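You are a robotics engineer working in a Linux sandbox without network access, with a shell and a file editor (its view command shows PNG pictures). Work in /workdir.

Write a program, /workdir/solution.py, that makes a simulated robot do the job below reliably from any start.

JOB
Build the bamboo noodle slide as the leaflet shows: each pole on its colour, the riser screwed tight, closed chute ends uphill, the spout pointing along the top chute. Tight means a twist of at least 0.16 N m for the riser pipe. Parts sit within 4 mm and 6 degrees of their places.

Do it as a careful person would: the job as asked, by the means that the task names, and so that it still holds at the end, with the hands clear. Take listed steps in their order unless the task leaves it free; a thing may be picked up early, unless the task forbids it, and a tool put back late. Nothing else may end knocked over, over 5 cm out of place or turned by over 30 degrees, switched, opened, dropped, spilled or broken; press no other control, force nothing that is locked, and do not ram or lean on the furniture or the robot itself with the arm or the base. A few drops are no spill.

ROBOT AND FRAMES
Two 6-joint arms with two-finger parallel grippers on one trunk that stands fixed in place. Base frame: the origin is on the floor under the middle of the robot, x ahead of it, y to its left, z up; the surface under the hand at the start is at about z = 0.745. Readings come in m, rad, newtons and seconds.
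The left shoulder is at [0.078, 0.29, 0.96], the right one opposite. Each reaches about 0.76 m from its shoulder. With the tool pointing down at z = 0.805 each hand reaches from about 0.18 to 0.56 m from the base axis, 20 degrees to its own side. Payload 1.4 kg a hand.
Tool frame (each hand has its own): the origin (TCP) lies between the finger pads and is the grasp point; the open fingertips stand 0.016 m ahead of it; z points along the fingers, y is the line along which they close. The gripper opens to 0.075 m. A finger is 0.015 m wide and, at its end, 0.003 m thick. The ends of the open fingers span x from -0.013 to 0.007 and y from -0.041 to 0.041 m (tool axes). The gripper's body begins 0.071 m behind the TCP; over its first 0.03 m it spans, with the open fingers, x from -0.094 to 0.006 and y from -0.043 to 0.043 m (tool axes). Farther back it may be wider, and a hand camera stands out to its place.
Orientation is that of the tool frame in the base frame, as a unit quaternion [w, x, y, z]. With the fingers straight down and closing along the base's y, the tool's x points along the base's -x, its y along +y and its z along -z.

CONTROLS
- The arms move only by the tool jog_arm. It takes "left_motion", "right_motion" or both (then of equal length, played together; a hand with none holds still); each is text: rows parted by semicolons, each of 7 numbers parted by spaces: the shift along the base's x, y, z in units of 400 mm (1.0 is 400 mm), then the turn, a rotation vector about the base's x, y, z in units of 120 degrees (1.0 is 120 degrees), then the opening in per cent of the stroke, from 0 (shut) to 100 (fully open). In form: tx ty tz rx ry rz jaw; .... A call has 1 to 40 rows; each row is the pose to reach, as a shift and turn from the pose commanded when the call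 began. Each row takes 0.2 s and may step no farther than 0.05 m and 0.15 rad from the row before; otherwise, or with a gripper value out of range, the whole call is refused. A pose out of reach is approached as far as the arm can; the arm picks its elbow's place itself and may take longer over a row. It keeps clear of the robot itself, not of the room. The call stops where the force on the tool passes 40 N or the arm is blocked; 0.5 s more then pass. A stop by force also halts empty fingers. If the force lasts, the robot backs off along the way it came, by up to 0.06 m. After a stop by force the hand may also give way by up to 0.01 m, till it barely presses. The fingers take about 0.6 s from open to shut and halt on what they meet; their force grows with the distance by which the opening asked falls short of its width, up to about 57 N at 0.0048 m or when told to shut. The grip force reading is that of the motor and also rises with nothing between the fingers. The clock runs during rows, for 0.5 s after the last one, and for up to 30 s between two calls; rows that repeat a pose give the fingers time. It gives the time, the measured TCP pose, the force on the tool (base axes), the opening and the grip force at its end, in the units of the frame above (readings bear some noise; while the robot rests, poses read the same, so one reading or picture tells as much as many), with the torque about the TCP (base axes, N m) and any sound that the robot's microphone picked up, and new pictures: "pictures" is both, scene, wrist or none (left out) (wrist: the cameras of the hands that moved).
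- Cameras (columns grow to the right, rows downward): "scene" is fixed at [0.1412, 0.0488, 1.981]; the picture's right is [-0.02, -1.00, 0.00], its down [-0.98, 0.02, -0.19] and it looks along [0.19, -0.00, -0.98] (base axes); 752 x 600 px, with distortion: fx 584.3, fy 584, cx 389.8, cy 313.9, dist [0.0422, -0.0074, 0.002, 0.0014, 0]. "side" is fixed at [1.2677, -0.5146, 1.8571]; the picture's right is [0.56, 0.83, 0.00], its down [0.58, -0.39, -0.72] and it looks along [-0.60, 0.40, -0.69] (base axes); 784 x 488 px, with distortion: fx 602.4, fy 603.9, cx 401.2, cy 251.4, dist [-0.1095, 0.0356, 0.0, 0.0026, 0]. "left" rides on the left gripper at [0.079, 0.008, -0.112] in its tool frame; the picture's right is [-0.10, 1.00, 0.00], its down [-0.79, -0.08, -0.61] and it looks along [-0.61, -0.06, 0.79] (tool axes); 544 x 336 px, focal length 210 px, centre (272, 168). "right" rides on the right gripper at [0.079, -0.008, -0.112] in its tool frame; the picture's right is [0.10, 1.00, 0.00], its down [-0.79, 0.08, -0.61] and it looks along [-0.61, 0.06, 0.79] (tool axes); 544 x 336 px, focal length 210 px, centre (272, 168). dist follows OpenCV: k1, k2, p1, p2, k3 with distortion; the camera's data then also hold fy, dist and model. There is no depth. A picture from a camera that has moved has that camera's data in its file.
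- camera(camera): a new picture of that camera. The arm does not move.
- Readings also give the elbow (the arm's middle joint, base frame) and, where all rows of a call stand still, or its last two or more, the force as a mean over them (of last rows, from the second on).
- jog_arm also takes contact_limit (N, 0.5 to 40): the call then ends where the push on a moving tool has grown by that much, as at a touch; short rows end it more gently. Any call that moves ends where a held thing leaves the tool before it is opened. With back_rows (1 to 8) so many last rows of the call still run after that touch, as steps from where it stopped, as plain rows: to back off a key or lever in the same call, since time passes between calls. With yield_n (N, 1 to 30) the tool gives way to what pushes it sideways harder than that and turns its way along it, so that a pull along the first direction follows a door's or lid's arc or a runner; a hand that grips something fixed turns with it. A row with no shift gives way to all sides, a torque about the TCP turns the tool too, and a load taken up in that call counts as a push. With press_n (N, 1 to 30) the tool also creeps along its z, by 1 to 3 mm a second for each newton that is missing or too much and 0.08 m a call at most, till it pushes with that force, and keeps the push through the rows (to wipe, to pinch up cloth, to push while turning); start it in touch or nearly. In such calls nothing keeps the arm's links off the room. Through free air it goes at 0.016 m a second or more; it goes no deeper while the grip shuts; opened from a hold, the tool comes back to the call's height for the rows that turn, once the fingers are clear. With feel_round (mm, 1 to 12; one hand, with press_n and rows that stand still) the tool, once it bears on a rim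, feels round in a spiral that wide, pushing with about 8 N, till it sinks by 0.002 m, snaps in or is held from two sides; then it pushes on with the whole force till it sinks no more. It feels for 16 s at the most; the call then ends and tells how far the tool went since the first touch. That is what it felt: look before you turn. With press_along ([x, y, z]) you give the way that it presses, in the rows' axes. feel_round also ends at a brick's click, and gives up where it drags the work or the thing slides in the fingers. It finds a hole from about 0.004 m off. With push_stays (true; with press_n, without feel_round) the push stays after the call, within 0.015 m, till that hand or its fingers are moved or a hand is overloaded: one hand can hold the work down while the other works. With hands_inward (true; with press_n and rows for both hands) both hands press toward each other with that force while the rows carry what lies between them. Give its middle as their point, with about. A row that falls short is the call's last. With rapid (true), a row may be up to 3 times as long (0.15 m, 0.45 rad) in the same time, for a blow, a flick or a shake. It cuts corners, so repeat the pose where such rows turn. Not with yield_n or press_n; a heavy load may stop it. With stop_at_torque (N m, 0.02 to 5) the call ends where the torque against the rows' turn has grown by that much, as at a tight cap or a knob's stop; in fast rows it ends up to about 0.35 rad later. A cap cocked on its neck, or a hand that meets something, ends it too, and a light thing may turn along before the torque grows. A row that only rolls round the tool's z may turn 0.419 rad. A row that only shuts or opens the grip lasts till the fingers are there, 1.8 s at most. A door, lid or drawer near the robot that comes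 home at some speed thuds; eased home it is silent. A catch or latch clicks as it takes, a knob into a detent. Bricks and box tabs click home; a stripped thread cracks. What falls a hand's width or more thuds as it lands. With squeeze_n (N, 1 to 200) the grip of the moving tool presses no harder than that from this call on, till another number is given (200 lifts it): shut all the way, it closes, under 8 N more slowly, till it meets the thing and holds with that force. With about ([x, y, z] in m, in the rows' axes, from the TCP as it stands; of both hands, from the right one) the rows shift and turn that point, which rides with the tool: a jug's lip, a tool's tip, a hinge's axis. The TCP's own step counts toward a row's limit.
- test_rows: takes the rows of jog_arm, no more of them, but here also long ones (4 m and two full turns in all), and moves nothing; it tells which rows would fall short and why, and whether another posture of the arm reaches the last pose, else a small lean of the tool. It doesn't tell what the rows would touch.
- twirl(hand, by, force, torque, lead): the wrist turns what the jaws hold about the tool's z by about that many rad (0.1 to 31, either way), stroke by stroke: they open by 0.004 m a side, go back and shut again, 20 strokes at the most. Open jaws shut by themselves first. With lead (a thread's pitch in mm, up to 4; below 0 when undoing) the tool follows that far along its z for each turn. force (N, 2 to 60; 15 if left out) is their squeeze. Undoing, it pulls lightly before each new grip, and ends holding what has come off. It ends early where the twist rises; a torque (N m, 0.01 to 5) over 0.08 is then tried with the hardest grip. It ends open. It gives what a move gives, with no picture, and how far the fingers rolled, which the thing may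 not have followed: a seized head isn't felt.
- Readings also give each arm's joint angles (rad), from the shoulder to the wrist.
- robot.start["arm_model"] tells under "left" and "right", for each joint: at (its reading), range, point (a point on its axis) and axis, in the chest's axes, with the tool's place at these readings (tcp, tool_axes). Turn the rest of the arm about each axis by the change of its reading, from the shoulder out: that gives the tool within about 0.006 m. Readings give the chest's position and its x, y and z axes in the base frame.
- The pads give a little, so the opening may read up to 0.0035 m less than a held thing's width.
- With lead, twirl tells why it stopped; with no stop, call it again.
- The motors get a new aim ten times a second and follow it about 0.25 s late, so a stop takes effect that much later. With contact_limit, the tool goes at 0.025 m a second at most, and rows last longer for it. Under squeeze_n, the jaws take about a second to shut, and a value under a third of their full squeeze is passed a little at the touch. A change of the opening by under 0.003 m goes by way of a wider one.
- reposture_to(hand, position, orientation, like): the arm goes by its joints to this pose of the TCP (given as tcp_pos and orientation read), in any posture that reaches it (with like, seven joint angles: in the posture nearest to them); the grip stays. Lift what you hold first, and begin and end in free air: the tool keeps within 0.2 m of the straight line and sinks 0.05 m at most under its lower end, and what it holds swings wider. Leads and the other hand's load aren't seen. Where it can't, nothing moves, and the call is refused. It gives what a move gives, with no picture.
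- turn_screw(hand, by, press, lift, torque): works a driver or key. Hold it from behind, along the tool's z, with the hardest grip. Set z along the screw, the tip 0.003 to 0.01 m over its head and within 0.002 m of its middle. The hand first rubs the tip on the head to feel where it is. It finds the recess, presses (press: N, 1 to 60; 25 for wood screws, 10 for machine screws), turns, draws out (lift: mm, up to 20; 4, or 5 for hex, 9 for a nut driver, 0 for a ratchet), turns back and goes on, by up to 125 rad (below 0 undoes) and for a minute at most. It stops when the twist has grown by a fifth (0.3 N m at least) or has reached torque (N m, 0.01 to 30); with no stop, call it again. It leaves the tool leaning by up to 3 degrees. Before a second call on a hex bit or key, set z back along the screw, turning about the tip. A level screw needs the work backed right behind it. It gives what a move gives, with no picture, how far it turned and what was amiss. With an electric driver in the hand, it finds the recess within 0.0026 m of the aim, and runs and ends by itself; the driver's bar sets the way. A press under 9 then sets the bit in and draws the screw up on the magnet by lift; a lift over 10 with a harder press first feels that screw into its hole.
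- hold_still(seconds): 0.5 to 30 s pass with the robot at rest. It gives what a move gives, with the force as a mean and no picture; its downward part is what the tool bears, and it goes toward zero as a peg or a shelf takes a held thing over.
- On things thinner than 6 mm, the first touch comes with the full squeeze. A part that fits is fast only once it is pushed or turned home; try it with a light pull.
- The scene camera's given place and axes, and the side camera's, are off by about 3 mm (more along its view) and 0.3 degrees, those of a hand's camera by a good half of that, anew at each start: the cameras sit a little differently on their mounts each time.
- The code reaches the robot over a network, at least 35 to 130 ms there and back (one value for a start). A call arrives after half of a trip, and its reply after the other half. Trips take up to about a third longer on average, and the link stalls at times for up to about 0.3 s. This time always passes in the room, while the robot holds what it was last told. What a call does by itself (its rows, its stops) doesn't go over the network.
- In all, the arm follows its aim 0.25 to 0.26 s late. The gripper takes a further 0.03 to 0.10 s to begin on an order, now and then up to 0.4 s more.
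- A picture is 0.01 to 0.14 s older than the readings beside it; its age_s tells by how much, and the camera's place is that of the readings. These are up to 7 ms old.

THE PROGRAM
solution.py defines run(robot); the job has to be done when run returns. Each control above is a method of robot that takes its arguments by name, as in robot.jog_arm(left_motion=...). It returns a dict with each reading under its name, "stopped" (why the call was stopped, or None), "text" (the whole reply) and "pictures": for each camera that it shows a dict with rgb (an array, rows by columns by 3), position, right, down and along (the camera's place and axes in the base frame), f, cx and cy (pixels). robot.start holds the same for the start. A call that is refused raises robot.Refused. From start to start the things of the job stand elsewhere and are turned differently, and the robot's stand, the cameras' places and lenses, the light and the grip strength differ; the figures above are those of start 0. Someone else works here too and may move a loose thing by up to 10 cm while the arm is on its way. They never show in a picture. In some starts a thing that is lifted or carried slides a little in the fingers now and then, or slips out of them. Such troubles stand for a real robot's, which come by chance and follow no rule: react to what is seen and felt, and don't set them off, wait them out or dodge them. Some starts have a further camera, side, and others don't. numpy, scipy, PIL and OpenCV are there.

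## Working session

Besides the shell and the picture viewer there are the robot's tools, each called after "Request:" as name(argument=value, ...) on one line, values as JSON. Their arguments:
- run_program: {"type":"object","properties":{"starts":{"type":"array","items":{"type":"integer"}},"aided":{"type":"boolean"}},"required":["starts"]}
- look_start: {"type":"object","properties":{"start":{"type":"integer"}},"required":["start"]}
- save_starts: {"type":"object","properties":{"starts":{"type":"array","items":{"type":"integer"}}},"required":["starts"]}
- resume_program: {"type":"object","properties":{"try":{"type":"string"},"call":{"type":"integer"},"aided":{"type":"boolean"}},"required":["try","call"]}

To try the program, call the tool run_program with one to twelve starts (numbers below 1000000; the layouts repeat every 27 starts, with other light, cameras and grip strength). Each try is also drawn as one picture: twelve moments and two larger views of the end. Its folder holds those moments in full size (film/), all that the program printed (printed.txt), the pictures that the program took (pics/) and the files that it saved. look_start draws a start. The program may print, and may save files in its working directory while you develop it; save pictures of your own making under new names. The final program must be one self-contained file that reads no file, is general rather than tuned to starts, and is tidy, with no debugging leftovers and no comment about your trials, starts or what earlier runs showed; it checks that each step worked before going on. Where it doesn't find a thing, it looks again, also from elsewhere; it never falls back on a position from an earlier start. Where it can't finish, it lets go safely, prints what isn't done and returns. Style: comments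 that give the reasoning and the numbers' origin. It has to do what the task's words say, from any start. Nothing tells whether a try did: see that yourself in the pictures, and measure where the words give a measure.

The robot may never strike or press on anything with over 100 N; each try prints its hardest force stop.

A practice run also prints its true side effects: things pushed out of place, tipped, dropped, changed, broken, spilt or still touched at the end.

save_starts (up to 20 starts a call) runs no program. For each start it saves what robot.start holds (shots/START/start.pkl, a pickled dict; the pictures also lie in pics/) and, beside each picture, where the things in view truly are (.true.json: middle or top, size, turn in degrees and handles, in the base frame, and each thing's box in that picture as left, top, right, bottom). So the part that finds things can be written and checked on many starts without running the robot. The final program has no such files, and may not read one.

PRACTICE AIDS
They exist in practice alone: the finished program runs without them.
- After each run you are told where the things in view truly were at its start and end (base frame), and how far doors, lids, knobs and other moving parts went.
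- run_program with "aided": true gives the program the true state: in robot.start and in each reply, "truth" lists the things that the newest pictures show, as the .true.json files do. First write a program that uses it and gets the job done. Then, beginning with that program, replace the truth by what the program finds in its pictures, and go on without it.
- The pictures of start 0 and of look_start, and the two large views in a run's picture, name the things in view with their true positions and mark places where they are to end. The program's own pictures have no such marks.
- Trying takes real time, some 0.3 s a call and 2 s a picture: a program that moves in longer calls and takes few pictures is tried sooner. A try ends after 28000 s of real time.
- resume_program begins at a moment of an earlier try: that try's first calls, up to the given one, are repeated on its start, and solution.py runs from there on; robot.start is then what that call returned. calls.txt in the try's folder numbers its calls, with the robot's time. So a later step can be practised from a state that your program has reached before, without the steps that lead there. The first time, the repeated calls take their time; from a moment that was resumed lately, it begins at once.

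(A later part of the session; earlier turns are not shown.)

Request:
run_program(starts=[46,47,49,50,53,34,28,58])

```text
start 46: the program ran to its end; ended at 1687 s after 974 calls; force stops 0; side effects: none; picture: runs/023_start46/film.png
truly, at the start (base frame, m): slide board middle [0.342, 0.059, 0.803], turned -86.0 degrees; medium chute middle [0.448, 0.415, 0.757], turned 179.0 degrees; short chute middle [0.292, 0.341, 0.757], turned -180.0 degrees; long chute middle [0.341, 0.526, 0.757], turned 171.0 degrees; red banded pole middle [0.491, -0.277, 0.808], turned -85.0 degrees; chute fork middle [0.405, -0.193, 0.765], turned -92.0 degrees; blue banded pole middle [0.485, -0.218, 0.836], turned -85.0 degrees; chute fork middle [0.666, -0.217, 0.765], turned -173.0 degrees; white banded pole middle [0.496, -0.337, 0.831], turned -85.0 degrees; chute fork middle [0.562, -0.421, 0.765], turned -80.0 degrees; yellow banded pole middle [0.545, -0.212, 0.87], turned -85.0 degrees; chute fork middle [0.414, -0.42, 0.765], turned 142.0 degrees; black banded pole middle [0.556, -0.331, 0.859], turned -85.0 degrees; chute fork middle [0.395, -0.259, 0.765], turned 46.0 degrees; bamboo spout middle [0.229, -0.416, 0.762], turned -113.0 degrees; wooden tub middle [0.256, -0.253, 0.769], turned -92.0 degrees
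truly, at the end (base frame, m): slide board middle [0.342, 0.059, 0.803], turned -86.0 degrees; medium chute middle [0.26, 0.0, 0.859], turned 94.0 degrees; short chute middle [0.367, -0.095, 0.919], turned -176.0 degrees; long chute middle [0.422, 0.065, 0.981], turned -86.0 degrees; chute fork middle [0.415, 0.162, 0.981], turned -86.0 degrees; blue banded pole middle [0.428, -0.09, 0.836], turned -86.0 degrees; chute fork middle [0.265, -0.084, 0.858], turned 94.0 degrees; white banded pole middle [0.338, -0.096, 0.831], turned 34.0 degrees; chute fork middle [0.338, -0.095, 0.904], turned 4.0 degrees; yellow banded pole middle [0.415, 0.162, 0.87], turned -42.0 degrees; chute fork middle [0.427, -0.006, 0.961], turned 94.0 degrees; black banded pole middle [0.426, -0.006, 0.859], turned -87.0 degrees; chute fork middle [0.428, -0.09, 0.915], turned -176.0 degrees; bamboo spout middle [0.412, 0.222, 1.048], turned -85.0 degrees; wooden tub middle [0.276, 0.163, 0.789], turned -176.0 degrees; noodle basket middle [0.274, 0.163, 0.803], turned -99.0 degrees
the slide is built

start 47: the program ran to its end; ended at 1507 s after 898 calls; force stops 0; side effects: none; picture: runs/023_start47/film.png
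truly, at the start (base frame, m): slide board middle [0.351, 0.144, 0.803], turned -92.0 degrees; medium chute middle [0.36, 0.505, 0.757], turned -180.0 degrees; short chute middle [0.311, 0.423, 0.757], turned -177.0 degrees; long chute middle [0.371, 0.583, 0.757], turned -177.0 degrees; red banded pole middle [0.483, -0.173, 0.808], turned -88.0 degrees; chute fork middle [0.472, -0.313, 0.765], turned 143.0 degrees; blue banded pole middle [0.481, -0.113, 0.836], turned -88.0 degrees; chute fork middle [0.55, 0.009, 0.765], turned 20.0 degrees; white banded pole middle [0.484, -0.233, 0.831], turned -88.0 degrees; chute fork middle [0.405, -0.197, 0.765], turned -72.0 degrees; yellow banded pole middle [0.541, -0.111, 0.87], turned -88.0 degrees; chute fork middle [0.647, -0.183, 0.765], turned 135.0 degrees; black banded pole middle [0.544, -0.231, 0.859], turned -88.0 degrees; chute fork middle [0.676, -0.287, 0.765], turned 97.0 degrees; bamboo spout middle [0.282, -0.304, 0.762], turned -55.0 degrees; wooden tub middle [0.258, -0.174, 0.769], turned -86.0 degrees
truly, at the end (base frame, m): slide board middle [0.35, 0.144, 0.803], turned -91.0 degrees; medium chute middle [0.263, 0.095, 0.859], turned 89.0 degrees; short chute middle [0.362, -0.01, 0.919], turned 178.0 degrees; long chute middle [0.43, 0.143, 0.981], turned -92.0 degrees; red banded pole middle [0.261, 0.009, 0.808], turned -91.0 degrees; chute fork middle [0.429, 0.073, 0.961], turned 89.0 degrees; blue banded pole middle [0.423, -0.012, 0.836], turned -91.0 degrees; chute fork middle [0.434, 0.241, 0.981], turned 89.0 degrees; white banded pole middle [0.333, -0.01, 0.831], turned -122.0 degrees; chute fork middle [0.422, -0.012, 0.915], turned -4.0 degrees; yellow banded pole middle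 [0.433, 0.24, 0.87], turned 13.0 degrees; chute fork middle [0.261, 0.009, 0.858], turned 89.0 degrees; black banded pole middle [0.429, 0.072, 0.859], turned -91.0 degrees; chute fork middle [0.333, -0.01, 0.904], turned 179.0 degrees; bamboo spout middle [0.435, 0.299, 1.048], turned -91.0 degrees; wooden tub middle [0.294, 0.253, 0.789], turned 6.0 degrees
the spout does not go in
the slide is built

start 49: the program ran to its end; ended at 1119 s after 652 calls; force stops 0; side effects: none; picture: runs/023_start49/film.png
truly, at the start (base frame, m): slide board middle [0.391, 0.009, 0.803], turned -88.0 degrees; medium chute middle [0.396, 0.36, 0.757], turned -178.0 degrees; short chute middle [0.384, 0.28, 0.757], turned -176.0 degrees; long chute middle [0.51, 0.446, 0.757], turned 177.0 degrees; red banded pole middle [0.523, -0.327, 0.808], turned -91.0 degrees; chute fork middle [0.699, -0.387, 0.765], turned -124.0 degrees; blue banded pole middle [0.524, -0.267, 0.836], turned -91.0 degrees; chute fork middle [0.613, -0.057, 0.765], turned 66.0 degrees; white banded pole middle [0.522, -0.387, 0.831], turned -91.0 degrees; chute fork middle [0.432, -0.473, 0.765], turned 72.0 degrees; yellow banded pole middle [0.584, -0.268, 0.87], turned -91.0 degrees; chute fork middle [0.442, -0.288, 0.765], turned -13.0 degrees; black banded pole middle [0.582, -0.388, 0.859], turned -91.0 degrees; chute fork middle [0.537, -0.481, 0.765], turned -103.0 degrees; bamboo spout middle [0.298, -0.423, 0.762], turned 7.0 degrees; wooden tub middle [0.307, -0.307, 0.769], turned -94.0 degrees
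truly, at the end (base frame, m): slide board middle [0.387, 0.013, 0.803], turned -87.0 degrees; medium chute middle [0.396, 0.36, 0.757], turned -178.0 degrees; short chute middle [0.384, 0.28, 0.757], turned -176.0 degrees; long chute middle [0.51, 0.446, 0.757], turned 177.0 degrees; red banded pole middle [0.309, -0.13, 0.808], turned -102.0 degrees; chute fork middle [0.752, -0.379, 0.765], turned -127.0 degrees; blue banded pole middle [0.472, -0.137, 0.836], turned -86.0 degrees; chute fork middle [0.382, -0.142, 0.904], turned 3.0 degrees; white banded pole middle [0.382, -0.142, 0.831], turned -12.0 degrees; chute fork middle [0.461, 0.116, 0.981], turned 93.0 degrees; yellow banded pole middle [0.461, 0.116, 0.87], turned -42.0 degrees; chute fork middle [0.472, -0.053, 0.961], turned -87.0 degrees; black banded pole middle [0.471, -0.053, 0.859], turned -87.0 degrees; chute fork middle [0.472, -0.138, 0.915], turned 3.0 degrees; bamboo spout middle [0.571, 0.264, 0.762], turned -107.0 degrees; wooden tub middle [0.307, -0.307, 0.769], turned -94.0 degrees
the fork is not where it was
no hand can bring the fork to its place
no hand can bring the fork to its place
no hand can bring the fork to its place
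no hand can bring the fork to its place
no hand can bring the fork to its place
no hand can bring the fork to its place
no hand can bring the fork to its place
no hand can bring the fork to its place
no hand can bring the fork to its place
no hand can bring the fork to its place
no hand can bring the fork to its place
not in place: fork, tub, strainer, medium chute, short chute, long chute, spout

start 50: the program ran to its end; ended at 3263 s after 1526 calls; force stops 0; side effects: none; picture: runs/023_start50/film.png
truly, at the start (base frame, m): slide board middle [0.335, 0.151, 0.803], turned -90.0 degrees; medium chute middle [0.36, 0.505, 0.757], turned -180.0 degrees; short chute middle [0.357, 0.424, 0.757], turned -172.0 degrees; long chute middle [0.357, 0.628, 0.757], turned 160.0 degrees; red banded pole middle [0.475, -0.18, 0.808], turned -90.0 degrees; chute fork middle [0.556, -0.025, 0.765], turned 13.0 degrees; blue banded pole middle [0.475, -0.12, 0.836], turned -90.0 degrees; chute fork middle [0.383, -0.123, 0.765], turned -97.0 degrees; white banded pole middle [0.475, -0.24, 0.831], turned -90.0 degrees; chute fork middle [0.383, -0.213, 0.765], turned -131.0 degrees; yellow banded pole middle [0.535, -0.12, 0.87], turned -90.0 degrees; chute fork middle [0.659, -0.166, 0.765], turned 15.0 degrees; black banded pole middle [0.535, -0.24, 0.859], turned -90.0 degrees; chute fork middle [0.436, -0.309, 0.765], turned 50.0 degrees; bamboo spout middle [0.239, -0.267, 0.762], turned 3.0 degrees; wooden tub middle [0.258, -0.148, 0.769], turned -93.0 degrees
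truly, at the end (base frame, m): slide board middle [0.359, 0.028, 0.803], turned -114.0 degrees; medium chute middle [0.36, 0.505, 0.757], turned -180.0 degrees; short chute middle [0.357, 0.424, 0.757], turned -172.0 degrees; long chute middle [0.357, 0.628, 0.757], turned 160.0 degrees; red banded pole middle [0.225, -0.064, 0.808], turned -128.0 degrees; chute fork middle [0.366, -0.144, 0.915], turned -23.0 degrees; blue banded pole middle [0.366, -0.144, 0.836], turned -144.0 degrees; chute fork middle [0.472, 0.085, 0.981], turned -114.0 degrees; white banded pole middle [0.284, -0.109, 0.831], turned -126.0 degrees; chute fork middle [0.211, -0.235, 0.771], turned -25.0 degrees; yellow banded pole middle [0.472, 0.086, 0.87], turned -16.0 degrees; chute fork middle [0.225, -0.063, 0.858], turned -115.0 degrees; black banded pole middle [0.404, -0.069, 0.859], turned -113.0 degrees; chute fork middle [0.404, -0.068, 0.961], turned -114.0 degrees; bamboo spout middle [0.591, 0.599, 0.762], turned -85.0 degrees; wooden tub middle [0.228, -0.221, 0.769], turned -80.0 degrees
the yellow pole has left the fingers
the fork is not where it was
a straight move is out of the left arm's reach
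the left arm was stopped: stopped in row 5 (left hand): the held thing left the tool; the commanded pose is now the measured one
no hand can bring the fork to its place
no hand can bring the fork to its place
the fork is not where it was
the fork is not where it was
the fork is not where it was
the fork is not where it was
the fork is not where it was
no hand can bring the fork to its place
the fork is not where it was
the fork is not where it was
no hand can bring the fork to its place
the fork is not where it was
the fork is not where it was
the fork is not where it was
not in place: fork, tub, strainer, medium chute, short chute, long chute, spout

start 53: the program ran to its end; ended at 1826 s after 1005 calls; force stops 0; side effects: none; picture: runs/023_start53/film.png
truly, at the start (base frame, m): slide board middle [0.354, 0.053, 0.803], turned -91.0 degrees; medium chute middle [0.36, 0.405, 0.757], turned -180.0 degrees; short chute middle [0.317, 0.321, 0.757], turned -174.0 degrees; long chute middle [0.339, 0.531, 0.757], turned -160.0 degrees; red banded pole middle [0.475, -0.28, 0.808], turned -90.0 degrees; chute fork middle [0.54, -0.082, 0.765], turned 140.0 degrees; blue banded pole middle [0.475, -0.22, 0.836], turned -90.0 degrees; chute fork middle [0.617, -0.234, 0.765], turned 55.0 degrees; white banded pole middle [0.475, -0.34, 0.831], turned -90.0 degrees; chute fork middle [0.376, -0.202, 0.765], turned -80.0 degrees; yellow banded pole middle [0.535, -0.22, 0.87], turned -90.0 degrees; chute fork middle [0.399, -0.268, 0.765], turned 61.0 degrees; black banded pole middle [0.535, -0.34, 0.859], turned -90.0 degrees; chute fork middle [0.481, -0.416, 0.765], turned -57.0 degrees; bamboo spout middle [0.344, -0.381, 0.762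], turned -91.0 degrees; wooden tub middle [0.25, -0.247, 0.769], turned -88.0 degrees
truly, at the end (base frame, m): slide board middle [0.354, 0.053, 0.803], turned -91.0 degrees; medium chute middle [0.268, 0.002, 0.859], turned 89.0 degrees; short chute middle [0.361, -0.102, 0.918], turned 177.0 degrees; long chute middle [0.33, 0.48, 0.757], turned -36.0 degrees; red banded pole middle [0.265, -0.084, 0.808], turned -1.0 degrees; chute fork middle [0.265, -0.084, 0.858], turned 88.0 degrees; blue banded pole middle [0.426, -0.104, 0.836], turned -91.0 degrees; chute fork middle [0.337, -0.102, 0.904], turned 174.0 degrees; white banded pole middle [0.337, -0.102, 0.831], turned -125.0 degrees; chute fork middle [0.426, -0.104, 0.915], turned -2.0 degrees; yellow banded pole middle [0.436, 0.149, 0.87], turned -46.0 degrees; chute fork middle [0.435, 0.15, 0.981], turned 80.0 degrees; black banded pole middle [0.432, -0.019, 0.859], turned -91.0 degrees; chute fork middle [0.432, -0.019, 0.961], turned -93.0 degrees; bamboo spout middle [0.51, 0.482, 0.762], turned -29.0 degrees; wooden tub middle [0.298, 0.163, 0.789], turned 33.0 degrees
the long chute does not lie well in the fingers
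it cannot be seen how the long chute lies in the hand
it cannot be seen how the long chute lies in the hand
it cannot be seen how the long chute lies in the hand
it cannot be seen how the long chute lies in the hand
it cannot be seen how the long chute lies in the hand
it cannot be seen how the long chute lies in the hand
it cannot be seen how the long chute lies in the hand
it cannot be seen how the long chute lies in the hand
it cannot be seen how the long chute lies in the hand
it cannot be seen how the long chute lies in the hand
it cannot be seen how the long chute lies in the hand
not in place: long chute, spout

start 34: the program ran to its end; ended at 1651 s after 962 calls; force stops 0; side effects: none; picture: runs/023_start34/film.png
truly, at the start (base frame, m): slide board middle [0.344, -0.001, 0.803], turned -95.0 degrees; medium chute middle [0.341, 0.359, 0.757], turned 177.0 degrees; short chute middle [0.342, 0.264, 0.757], turned 179.0 degrees; long chute middle [0.44, 0.467, 0.757], turned 170.0 degrees; red banded pole middle [0.485, -0.357, 0.808], turned -95.0 degrees; chute fork middle [0.692, -0.357, 0.765], turned -28.0 degrees; blue banded pole middle [0.49, -0.297, 0.836], turned -95.0 degrees; chute fork middle [0.64, -0.336, 0.765], turned 179.0 degrees; white banded pole middle [0.48, -0.417, 0.831], turned -95.0 degrees; chute fork middle [0.555, -0.185, 0.765], turned 98.0 degrees; yellow banded pole middle [0.549, -0.302, 0.87], turned -95.0 degrees; chute fork middle [0.303, -0.481, 0.765], turned 69.0 degrees; black banded pole middle [0.54, -0.422, 0.859], turned -95.0 degrees; chute fork middle [0.358, -0.421, 0.765], turned -83.0 degrees; bamboo spout middle [0.242, -0.424, 0.762], turned 5.0 degrees; wooden tub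 middle [0.28, -0.312, 0.769], turned -86.0 degrees
truly, at the end (base frame, m): slide board middle [0.344, 0.0, 0.803], turned -96.0 degrees; medium chute middle [0.253, -0.043, 0.859], turned 84.0 degrees; short chute middle [0.345, -0.156, 0.919], turned 175.0 degrees; long chute middle [0.423, -0.006, 0.981], turned -96.0 degrees; red banded pole middle [0.245, -0.129, 0.808], turned -34.0 degrees; chute fork middle [0.246, -0.129, 0.858], turned -95.0 degrees; blue banded pole middle [0.404, -0.161, 0.836], turned -95.0 degrees; chute fork middle [0.316, -0.152, 0.904], turned 174.0 degrees; white banded pole middle [0.316, -0.153, 0.831], turned 54.0 degrees; chute fork middle [0.433, 0.091, 0.981], turned 84.0 degrees; yellow banded pole middle [0.433, 0.09, 0.87], turned -21.0 degrees; chute fork middle [0.404, -0.161, 0.915], turned -6.0 degrees; black banded pole middle [0.417, -0.077, 0.859], turned -125.0 degrees; chute fork middle [0.417, -0.077, 0.961], turned -96.0 degrees; bamboo spout middle [0.439, 0.149, 1.048], turned -96.0 degrees; wooden tub middle [0.296, 0.113, 0.789], turned 120.0 degrees
the fork is not where it was
the strainer does not go in
the long chute has left the fingers
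the slide is built

start 28: the program ran to its end; ended at 1787 s after 1014 calls; force stops 0; side effects: none; picture: runs/023_start28/film.png
truly, at the start (base frame, m): slide board middle [0.283, 0.088, 0.803], turned -91.0 degrees; medium chute middle [0.317, 0.458, 0.757], turned -180.0 degrees; short chute middle [0.25, 0.366, 0.757], turned 175.0 degrees; long chute middle [0.387, 0.551, 0.757], turned -170.0 degrees; red banded pole middle [0.432, -0.234, 0.808], turned -96.0 degrees; chute fork middle [0.473, 0.028, 0.765], turned 144.0 degrees; blue banded pole middle [0.439, -0.174, 0.836], turned -96.0 degrees; chute fork middle [0.343, -0.353, 0.765], turned -15.0 degrees; white banded pole middle [0.426, -0.293, 0.831], turned -96.0 degrees; chute fork middle [0.599, -0.255, 0.765], turned 3.0 degrees; yellow banded pole middle [0.499, -0.181, 0.87], turned -96.0 degrees; chute fork middle [0.342, -0.273, 0.765], turned -108.0 degrees; black banded pole middle [0.485, -0.3, 0.859], turned -96.0 degrees; chute fork middle [0.449, -0.376, 0.765], turned -103.0 degrees; bamboo spout middle [0.208, -0.339, 0.762], turned 11.0 degrees; wooden tub middle [0.204, -0.216, 0.769], turned -91.0 degrees
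truly, at the end (base frame, m): slide board middle [0.305, 0.091, 0.803], turned -90.0 degrees; medium chute middle [0.219, 0.038, 0.859], turned 89.0 degrees; short chute middle [0.319, -0.065, 0.919], turned 179.0 degrees; long chute middle [0.385, 0.092, 0.981], turned -90.0 degrees; red banded pole middle [0.218, -0.047, 0.808], turned 105.0 degrees; chute fork middle [0.386, 0.189, 0.981], turned -91.0 degrees; blue banded pole middle [0.38, -0.064, 0.836], turned -91.0 degrees; chute fork middle [0.385, 0.021, 0.961], turned -90.0 degrees; white banded pole middle [0.291, -0.064, 0.831], turned -91.0 degrees; chute fork middle [0.219, -0.047, 0.858], turned -89.0 degrees; yellow banded pole middle [0.386, 0.189, 0.87], turned -30.0 degrees; chute fork middle [0.38, -0.064, 0.915], turned 0.0 degrees; black banded pole middle [0.385, 0.02, 0.859], turned -91.0 degrees; chute fork middle [0.291, -0.064, 0.904], turned 0.0 degrees; bamboo spout middle [0.387, 0.248, 1.048], turned -90.0 degrees; wooden tub middle [0.246, 0.2, 0.789], turned -179.0 degrees
the slide is built

start 58: the program ran to its end; ended at 1570 s after 886 calls; force stops 0; side effects: none; picture: runs/023_start58/film.png
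truly, at the start (base frame, m): slide board middle [0.336, 0.008, 0.803], turned -86.0 degrees; medium chute middle [0.36, 0.355, 0.757], turned -180.0 degrees; short chute middle [0.29, 0.28, 0.757], turned 180.0 degrees; long chute middle [0.456, 0.478, 0.757], turned -160.0 degrees; red banded pole middle [0.508, -0.326, 0.808], turned -91.0 degrees; chute fork middle [0.528, -0.067, 0.765], turned -155.0 degrees; blue banded pole middle [0.509, -0.266, 0.836], turned -91.0 degrees; chute fork middle [0.397, -0.258, 0.765], turned -127.0 degrees; white banded pole middle [0.507, -0.386, 0.831], turned -91.0 degrees; chute fork middle [0.427, -0.342, 0.765], turned -66.0 degrees; yellow banded pole middle [0.569, -0.267, 0.87], turned -91.0 degrees; chute fork middle [0.4, -0.419, 0.765], turned 136.0 degrees; black banded pole middle [0.567, -0.387, 0.859], turned -91.0 degrees; chute fork middle [0.606, -0.459, 0.765], turned 68.0 degrees; bamboo spout middle [0.256, -0.44, 0.762], turned 169.0 degrees; wooden tub middle [0.257, -0.305, 0.769], turned -86.0 degrees
truly, at the end (base frame, m): slide board middle [0.336, 0.008, 0.803], turned -86.0 degrees; medium chute middle [0.254, -0.051, 0.859], turned 94.0 degrees; short chute middle [0.363, -0.146, 0.919], turned -176.0 degrees; long chute middle [0.415, 0.014, 0.981], turned -86.0 degrees; red banded pole middle [0.261, -0.136, 0.808], turned -85.0 degrees; chute fork middle [0.409, 0.112, 0.981], turned -86.0 degrees; blue banded pole middle [0.424, -0.141, 0.836], turned -86.0 degrees; chute fork middle [0.335, -0.148, 0.904], turned 4.0 degrees; white banded pole middle [0.334, -0.148, 0.831], turned 33.0 degrees; chute fork middle [0.424, -0.142, 0.915], turned 4.0 degrees; yellow banded pole middle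 [0.409, 0.112, 0.87], turned -11.0 degrees; chute fork middle [0.421, -0.056, 0.961], turned 94.0 degrees; black banded pole middle [0.421, -0.056, 0.859], turned -85.0 degrees; chute fork middle [0.261, -0.136, 0.858], turned 95.0 degrees; bamboo spout middle [0.407, 0.171, 1.048], turned -81.0 degrees; wooden tub middle [0.268, 0.113, 0.789], turned -170.0 degrees
the spout is not where it was
a straight move is out of the left arm's reach
the slide is built
```

```bash
cd /workdir && cat show.sh near.py ov.py && grep -n "TROUBLE\|PLAN\|locate\|hunt\|refit\|examine" runs/023_start49/log.txt | tail -40 | cut -c1-170
```

```text
#!/bin/bash
awk -v a=$2 -v b=$3 'match($0,/\[[0-9]+/){n=substr($0,RSTART+1,RLENGTH-1)+0; if(n>=a&&n<=b)print}' /workdir/runs/$1/log.txt | grep -vE "MARK|inspect \[\]" | cut -c1-${5:-140} | head -${4:-25}
"""python3 near.py run call arm ...: what the arm was nearest to after these calls"""
exec(open('dev.py').read())
run=sys.argv[1];tr=trace(run)
for a in sys.argv[2:]:
    n=int(a);c=[e for e in tr if e[0]=='call' and e[1]==n][0];e=[e for e in tr if e[0]=='look' and e[1]<=n][-1];w=world_of(run,e[4]);w.read(c[4])
    arm=w.arms['right_motion' in c[3]];F=arm.links(arm.q);B=[('hand%d'%i,apply(F[6],b[:3]),b[3],b[:3]) for i,b in enumerate(hand_balls(arm.width))]
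    B+=[('link%d'%k,apply(F[k],b[:3]),b[3],b[:3]) for k,bs in ARM_BALLS for b in bs]
    P=np.array([b[1] for b in B]);r=np.array([b[2] for b in B]);o=[]
    for name,S in [('furn%d'%i,[s]) for i,s in enumerate(FURNITURE)]+[(b.name,placed(b.kind.solids,b.pose())) for b in w.known()]+[('table',[block((-1,-1,0),(1,1,TABLE_Z))]),('other',arm_solids(w.other(arm),w.other(arm).q,.075))]:
        g=gaps(S,P,r);k=g.argmin();o.append((g[k],'%s %.0f %s%s@%s'%(name,g[k]*1e3,B[k][0],(B[k][3]*1e3).round().astype(int),(P[k]*1e3).round().astype(int))))
    print(n,arm.name,'F',arm.force,'M',arm.moment,'slack %.2f'%arm.slack(arm.q),' | '.join(x for g,x in sorted(o)[:3]))
"""python3 ov.py run cols scale call... : overlays after the looks (call numbers, or a-b ranges; suffix :cam filter)"""
exec(open('dev.py').read())
run,cols,sc=sys.argv[1],int(sys.argv[2]),float(sys.argv[3]);L=[e for e in trace(run) if e[0]=='look'];ims=[]
for a in sys.argv[4:]:
    a,_,cam=a.partition(':');a,_,b=a.partition('-');b=b or a
    for e in L:
        if int(a)<=e[1]<=int(b) and (not cam or e[2] in cam.replace('w','left right')):
            w=world_of(run,e[4]);v=view_of(w,run,e);im=overlay(w,v,sc,'%d %s'%e[1:3])
            if e[2] in('left','right'): im=im[::-1,::-1].copy();cv2.putText(im,'%d %s'%e[1:3],(4,14),0,.5,(0,255,255),1)
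            ims.append(im)
sheet(ims,cols)
16:[56 129s] PLAN spout left direct 0.81 [ 0.0042 -0.      0.0223] [-0.5    0.    -0.866] 0.032
26:[79 184s] PLAN riser right direct 0.21 [-0.0034  0.      0.2478] [ 0.9659  0.     -0.2588] 0.031
63:[222 475s] refit board 271.6201 499.0 (0.0910, 0.0790, 0.8809) [-0.0004  0.0012 -0.     -0.0004  0.0013  0.0045]
68:[229 494s] PLAN yellow pole right direct 0.07 [-0.0035  0.      0.1847] [ 0.7071  0.     -0.7071] 0.03
73:[239 509s] refit yellow pole 98.1584 192.0 (0.1656, 0.4609, 0.5205) [-0.0009 -0.0009 -0.0006 -0.0055  0.0152  0.0119]
87:[267 553s] PLAN black pole right direct 0.05 [-0.0035  0.      0.1644] [ 0.7071  0.     -0.7071] 0.03
105:[304 606s] PLAN blue pole right direct 0.05 [-0.0035  0.      0.1187] [ 0.7071  0.     -0.7071] 0.03
123:[342 659s] PLAN white pole right direct 0.05 [-0.0035  0.      0.1077] [ 0.7071  0.     -0.7071] 0.03
130:[355 681s] refit white pole 84.2980 159.0 (0.2072, 0.2185, 0.5939) [-0.0003  0.      0.0002 -0.0058 -0.0046 -0.0429]
142:[377 718s] PLAN red pole right direct 0.15 [-0.0035  0.      0.0617] [ 0.7071  0.     -0.7071] 0.03
162:[414 778s] PLAN fork right direct 2.04 [-0.     -0.0359  0.0291] [ 0.      0.7934 -0.6088] 0.022
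182:[453 838s] PLAN fork right direct 0.77 [-0.     -0.0067  0.0207] [ 0.     0.5   -0.866] 0.022
200:[493 901s] PLAN fork right direct 1.09 [-0.     -0.0085  0.0201] [ 0.      0.7071 -0.7071] 0.022
219:[530 956s] PLAN fork right direct 2.18 [-0.0092  0.      0.0244] [ 0.7071  0.     -0.7071] 0.068
237:[567 1016s] PLAN fork right direct 2.84 [-0.     -0.0343  0.0315] [ 0.      0.6088 -0.7934] 0.022
239:[569 1022s] refit fork 4.1987 53.0 (0.1185, 0.2283, 0.4969) [ 0.023  -0.0358  0.0001 -0.001   0.0063  0.3061]
242:[576 1036s] MARK locate
243:[576 1036s] locate fork [ 0.7463 -0.3795  0.7647] 2 (1.1947, 0.5571, 0.8940) (array([ 0.7459, -0.3792,  0.7646]), array([ 0.0063, -0.0011,  1.    ]))
244:[579 1036s] TROUBLE the fork is not where it was
248:[582 1043s] TROUBLE no hand can bring the fork to its place
254:[590 1052s] MARK locate
255:[590 1052s] locate fork [ 0.7469 -0.3795  0.7642] 2 (1.0533, 0.5374, 0.8994) (array([ 0.7451, -0.3795,  0.7643]), array([0.0035, 0.001 , 1.    ]))
256:[593 1052s] TROUBLE no hand can bring the fork to its place
260:[596 1058s] TROUBLE no hand can bring the fork to its place
266:[604 1066s] MARK locate
267:[604 1066s] locate fork [ 0.7466 -0.3794  0.7646] 2 (0.9843, 0.5325, 0.8708) (array([ 0.7448, -0.3796,  0.7644]), array([ 0.0025, -0.0018,  1.    ]))
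268:[607 1066s] TROUBLE no hand can bring the fork to its place
272:[610 1073s] TROUBLE no hand can bring the fork to its place
278:[618 1082s] MARK locate
279:[618 1082s] locate fork [ 0.7466 -0.3796  0.7642] 2 (1.0831, 0.5460, 0.9112) (array([ 0.7467, -0.3798,  0.7645]), array([-0.0025, -0.0001,  1.    ]))
280:[621 1082s] TROUBLE no hand can bring the fork to its place
284:[624 1088s] TROUBLE no hand can bring the fork to its place
290:[632 1097s] MARK locate
291:[632 1097s] locate fork [ 0.7464 -0.3795  0.7646] 2 (1.0388, 0.5399, 0.8903) (array([ 0.7443, -0.3797,  0.7648]), array([0.0019, 0.0009, 1.    ]))
292:[635 1097s] TROUBLE no hand can bring the fork to its place
296:[638 1103s] TROUBLE no hand can bring the fork to its place
302:[646 1112s] MARK locate
303:[646 1112s] locate fork [ 0.7463 -0.3796  0.7646] 2 (1.0779, 0.5485, 0.9049) (array([ 0.7457, -0.3794,  0.7647]), array([0.0075, 0.0017, 1.    ]))
304:[649 1112s] TROUBLE no hand can bring the fork to its place
308:[652 1118s] TROUBLE no hand can bring the fork to its place
```

View /workdir/runs/023_start49/film.png

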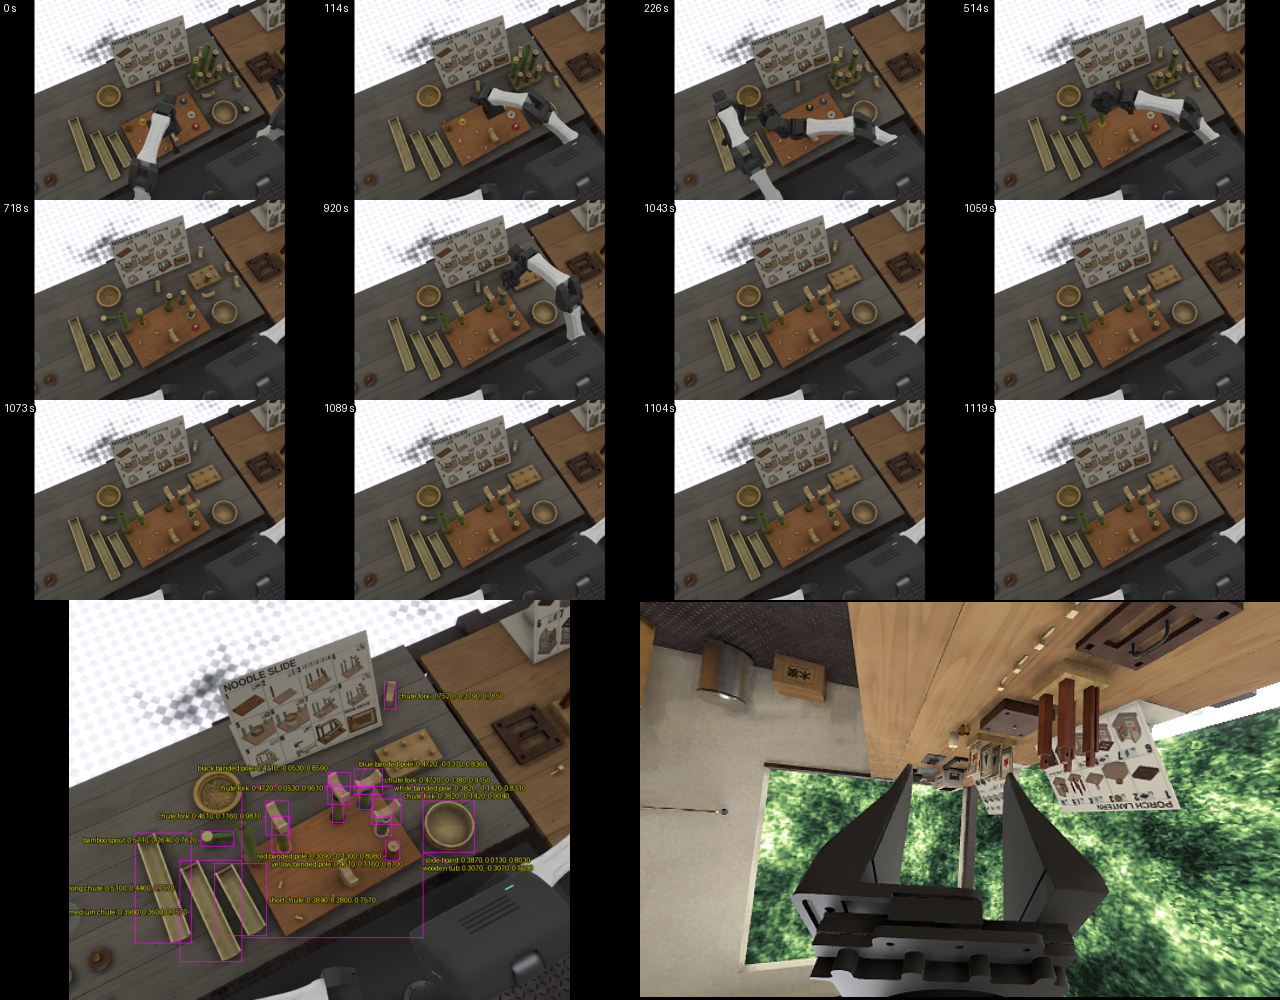

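```bash
cd /workdir && cat m/30_belief.py | sed -n 95,268p; cat dev.py
```

```text
LOWEST = np.array([-2.58, -1.5359, 0.0349, -1.5359, -1.5359, -2.0595])
HIGHEST = np.array([2.58, 2.0595, 3.0543, 1.5359, 1.5359, 2.0595])
STIFFNESS = np.array([80, 80, 80, 10, 10, 10])          # N m per rad: the torque read over the lag

# A finger is a slim pyramid with its flat front at x = 0.007: z, x of its back edge, thickness.
FINGER = np.array([(-0.066, -0.09, 0.024), (-0.056, -0.065, 0.025), (-0.04, -0.043, 0.0187),
                   (-0.022, -0.031, 0.0109), (-0.004, -0.02, 0.0052), (0.008, -0.0107, 0.0036),
                   (0.0141, -0.0045, 0.0021)])

# The rest of the arm as rods (link, from, to, radius); link 6 is the tool.
RODS = [(2, (0, -0.015, 0), (0, 0.015, 0), 0.05), (2, (-0.06, 0, 0.02), (-0.06, 0, 0.24), 0.04),
        (3, (0, 0, 0), (0, 0, 0.04), 0.044), (3, (-0.07, 0, 0.074), (0, 0, 0.074), 0.038),
        (6, (-0.044, 0, -0.16), (-0.044, 0, -0.1), 0.034), (6, (-0.01, 0, -0.115), (0.07, 0, -0.118), 0.009),
        (6, (0.083, 0, -0.118), (0.088, 0, -0.122), 0.02)]
UPPER_ARM = (1, (0, 0, -0.06), (0, 0, 0.264), 0.048)


def finger_shape(side):
    rings = [[(0.007, 0, z), (0.007, side * t, z), (back, side * 0.002, z), (back, 0, z)][::side]
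             for z, back, t in FINGER]
    return Shape(loft(rings, ["robot"] * len(FINGER), ["robot"] * 2))


def finger_balls():
    """Balls of the finger on the +y side when the jaws are shut."""
    balls = []
    for z in (0.0135, 0.007, 0.0, -0.009, -0.019, -0.031, -0.044, -0.058):
        back, thick = (np.interp(z, FINGER[:, 0], FINGER[:, k]) for k in (1, 2))
        for share in (0.0, 1.0) if z > 0.005 else (0.0, 0.5, 1.0):
            r = max(thick * (1 - 0.6 * share) / 2, 0.0022)
            balls.append(((0.007 - r) * (1 - share) + (back + r) * share, r, z, r))
    return np.array(balls)


FINGER_SHAPES = {side: finger_shape(side) for side in (1, -1)}
FINGER_BALLS = finger_balls()
# The palm, and the fingers' slide along its back edge, which is what comes lowest on a tilted hand.
PALM_BALLS = np.vstack([[(x, y, -0.081, 0.016) for x in np.linspace(-0.08, -0.008, 4) for y in (-0.034, -0.012, 0.012, 0.034)],
                        beads((-0.092, -0.036, -0.066), (-0.092, 0.036, -0.066), 0.01)])
PALM_SHAPE = Shape(box((-0.09, -0.043, -0.1), (0.011, 0.043, -0.066), "robot"))
ROD_SHAPES = [(link, Shape(moved(along(a, b), rod(r, -math.dist(a, b) / 2 - r, math.dist(a, b) / 2 + r, "robot", 8))))
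              for link, a, b, r in RODS + [UPPER_ARM]]


def hand_balls(opening):
    """The hand in the tool frame; the fingers come first."""
    finger = FINGER_BALLS + [0, opening / 2, 0, 0]
    return np.vstack([finger, finger * [1, -1, 1, 1], PALM_BALLS] + [beads(*r[1:]) for r in RODS if r[0] == 6])


def weight_torques(q):
    """Rough torque of the arm's own weight on each joint; it bends the arm a little."""
    a2, a3, a4 = np.moveaxis(np.cumsum(q[..., 1:4], -1), -1, 0)
    t4 = np.sin(a4) * (0.92 + 0.47 * np.cos(q[..., 4]))
    t3 = t4 + 4.4 * np.sin(a3) - 1.25 * np.cos(a3)
    return np.stack([0 * t3, t3 + 7.4 * np.sin(a2), t3, t4, 0.47 * np.sin(q[..., 4]) * np.cos(a4), 0 * t3], -1)


class Arm:
    """One arm: the readings q, and how the true joints differ from them."""

    OFFSET, FLEX, PLAY, SLOP, BASE = (slice(k, k + 6) for k in range(0, 30, 6))
    SLOP_SIGMA = np.array([0.0016, 0.001, 0.001, 0.002, 0.002, 0.002])

    def __init__(self, belief, name):
        self.belief, self.name = belief, name
        self.side = 1 if name == "left" else -1
        self.shoulder = shift(0.06, 0.3 * self.side, 0.96)
        # The hand is said to be off by 2 to 6 degrees, most of which sits in the light wrist joints.
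        self.errors = np.zeros(30)
        self.errors[self.FLEX] = 0, 0.0006, 0.0005, 0.008, 0.01, 0
        self.errors[self.PLAY] = -0.0007, 0, 0, 0, -0.0011, -0.0017
        self.index = belief.enrol(self, spread(
            (0.012, 0.012, 0.015, 0.04, 0.04, 0.04), (0, 0.0003, 0.0003, 0.004, 0.005, 0),
            (0.001, 0, 0, 0.0007, 0.001, 0.001), self.SLOP_SIGMA, [0.005] * 3, [0.007] * 3))
        self.q, self.lean = None, np.zeros(6)   # lean: the side of its play that each joint lies on
        self.width, self.force, self.moment = STROKE, np.zeros(3), np.zeros(3)
        self.aimed, self.opening = None, STROKE     # the readings and the opening last asked for
        self.load, self.grip = None, None

    def chain(self, q):
        frames, T = [], self.shoulder
        for j, (axis, link) in enumerate(zip(AXES, LINKS)):
            T = T @ link @ turn(axis, q[..., j])
            frames.append(T)
        return np.stack(frames + [T @ TOOL], -3)

    def as_read(self, q):
        return self.chain(q)[..., 6, :, :]

    def base(self):
        return self.shoulder @ twist(self.errors[self.BASE]) @ inv(self.shoulder)

    def bend(self, q):
        e = self.errors
        return e[self.OFFSET] + e[self.FLEX] * weight_torques(q) + e[self.PLAY] * self.lean + e[self.SLOP]

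    def links(self, q):
        return self.base() @ self.chain(q + self.bend(q))

    def pose(self):
        return self.links(self.q)[6]

    def solve(self, T, margin=0.04):
        """Readings that truly bring the tool to T, and whether they keep off the joints' stops."""
        T = inv(self.base() @ self.shoulder) @ T @ inv(TOOL)
        w = T[..., :3, 3]
        q1 = np.arctan2(w[..., 1], w[..., 0])
        M = turn(2, -q1) @ T
        pitch = wrap(np.arctan2(M[..., 0, 2], M[..., 2, 2]) - PI / 2) + PI / 2
        r, z = M[..., 0, 3] - 0.02 - 0.074 * np.sin(pitch), w[..., 2] - 0.074 * np.cos(pitch)
        upper, fore, crank = 0.264, math.hypot(0.06, 0.245), math.atan2(0.06, 0.245)
        cosine = (r * r + z * z - upper ** 2 - fore ** 2) / (2 * upper * fore)
        elbow = np.arccos(np.clip(cosine, -1, 1))
        q2 = np.arctan2(r, z) - np.arctan2(fore * np.sin(elbow), upper + fore * np.cos(elbow))
        q = np.stack([q1, q2, elbow + crank, pitch - q2 - elbow - crank,
                      -np.arcsin(np.clip(M[..., 1, 2], -1, 1)), np.arctan2(M[..., 1, 0], M[..., 1, 1])], -1)
        q = q - self.bend(q - self.bend(q))
        return q, (q[..., 2] > crank + 0.15 + 3 * margin) & (elbow > 0) & (self.slack(q) > margin) & (M[..., 0, 3] > 0.065)

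    @staticmethod
    def slack(q):
        return np.minimum(q - LOWEST, HIGHEST - q).min(-1)

    def screws(self, frames):
        """Twist about the base frame's origin that each joint causes."""
        axes = np.array([frames[j][:3, axis] for j, axis in enumerate(AXES)])
        return np.c_[np.cross(frames[:6, :3, 3], axes), axes].T

    def give(self, q, force):
        """How far the command has to lead the joints for the tool to push with this force."""
        frames = self.chain(q)
        return force @ (adjoint(shift(*-frames[6][:3, 3])) @ self.screws(frames))[:3] / STIFFNESS

    def jacobian(self):
        S = self.screws(self.links(self.q))
        J = np.zeros((6, len(self.belief.P)))
        J[:, self.index] = np.hstack([S, S * weight_torques(self.q), S * self.lean, S, adjoint(self.shoulder)])
        return J

    def correct(self, step):
        self.errors += step

    def read(self, reply):
        j, s = reply[self.name + "_joint angles"], -self.side
        q = np.array([s * j[0], j[1], j[3], j[4], s * (j[5] - PI / 2), s * j[6]])
        # Angles come rounded to 1 mrad, the tool's place to 0.1 mm: the latter sharpens the former.
        frames = self.chain(q)
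        J = (adjoint(shift(*-frames[6][:3, 3])) @ self.screws(frames))[:3]
        q += J.T @ np.linalg.solve(J @ J.T + 0.01 * np.eye(3), reply[self.name + "_tcp_pos"] - frames[6][:3, 3])
        if self.q is None:
            self.aimed = q
        elif np.abs(q - self.q).max() > 0.0015:
            # What the model leaves out changes as the joints travel, so it is forgotten bit by bit.
            self.lean = np.clip(self.lean + (q - self.q) / 0.01, -1, 1)
            keep = np.exp(-np.abs(q - self.q) / 0.3 - np.abs(q - self.q).max() / 0.6 - 0.02)
            k, P = np.arange(self.index.start, self.index.stop)[self.SLOP], self.belief.P
            self.errors[self.SLOP] *= keep
            P[k, :] *= keep[:, None]
            P[:, k] *= keep
            P[k, k] += (1 - keep ** 2) * self.SLOP_SIGMA ** 2
        self.q, self.width = q, reply[self.name + "_gripper_width"]
        self.force = np.array(reply.get(self.name + "_mean force", reply[self.name + "_wrist_force"]))
        self.moment = np.array(reply[self.name + "_moment"])

    def fingers(self):
        return [(FINGER_SHAPES[s], self.pose() @ shift(y=s * self.width / 2)) for s in (1, -1)]

    def hull(self, with_camera):
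        frames = self.links(self.q)
        shapes = ROD_SHAPES if with_camera else ROD_SHAPES[:-3] + ROD_SHAPES[-1:]
        return [(PALM_SHAPE, frames[6])] + [(shape, frames[link]) for link, shape in shapes]


import glob,pickle,json,time,sys
for f in sorted(glob.glob('/workdir/m/[1-8]*.py')): exec(compile(open(f).read(),f,'exec'))
exec(open('/workdir/rec.py').read());exec(open('/workdir/aid.py').read())
def loadstart(s): return pickle.load(open(f'/workdir/shots/{s}/start.pkl','rb'))
def truth(s):
    T={}
    for f in glob.glob(f'/workdir/shots/{s}/pics/*.true.json'):
        for t in json.load(open(f))['things']: T[(t['name'],tuple(t['centre']))]=t
    return list(T.values())
def sheet(ims,cols,out='/workdir/v/m.png'):
    h=max(i.shape[0] for i in ims);w=max(i.shape[1] for i in ims);W=np.zeros((h*((len(ims)+cols-1)//cols),w*cols,3),np.uint8)
    for k,i in enumerate(ims): W[k//cols*h:k//cols*h+i.shape[0],k%cols*w:k%cols*w+i.shape[1]]=i
    cv2.imwrite(out,W)

import functools
@functools.cache
def trace(run):
    f=open(rundir(run)+'/trace.pkl','rb');out=[]
    while True:
        try: out.append(pickle.load(f))
        except Exception: return out
def rundir(run): return sorted(glob.glob('/workdir/runs/'+run+'*'))[0]
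_P={}
def pic(run,n,cam):
    if (run,cam) not in _P:
        calls=[e[1] for e in trace(run) if e[0]=='call' and e[2]=='camera' and e[3]['camera']==cam]
        fs=sorted(glob.glob('%s/pics/*_%s.png'%(rundir(run),cam)),key=lambda f:int(f.split('/')[-1].split('_')[0]))
        _P[run,cam]=dict(zip(calls,fs[len(fs)-len(calls):]))
    p=_P[run,cam][max(k for k in _P[run,cam] if k<=n)][:-4];d=json.load(open(p+'.json'));d['rgb']=cv2.imread(p+'.png')[:,:,::-1];return d
def world_of(run,s):
    st=loadstart(int(rundir(run).split('start')[-1].split('_')[0])%27)
    P,out,_=pickle.loads(zlib.decompress(s))
    if not any(d['name']=='side' for d in out): del st['pictures']['side']
    w=World(st);restore(w,s);return w
def view_of(w,run,e):
    v=View(pic(run,e[1],e[2]),w.cameras[e[2]]);v.robot=w.robot_shapes(v.camera);return v
def layout(s):
    w=World(loadstart(s));restore(w,pickle.load(open('/workdir/worlds.pkl','rb'))[s]);w.surveying=False;B=w.board.T
    if w.leaflet.T is None or s==14: w.leaflet.put(None,shift(B[0,3]+.29,B[1,3],TABLE_Z),np.zeros((6,6)))
    if w.strainer.T is None: w.strainer.put(None,shift(B[0,3]+.24,B[1,3]+.3,TABLE_Z),np.zeros((6,6)))
    for a in w.arms: a.q=a.aimed=np.array([1.3*a.side,-.6,2.1,.9,0,0])
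    return w
```

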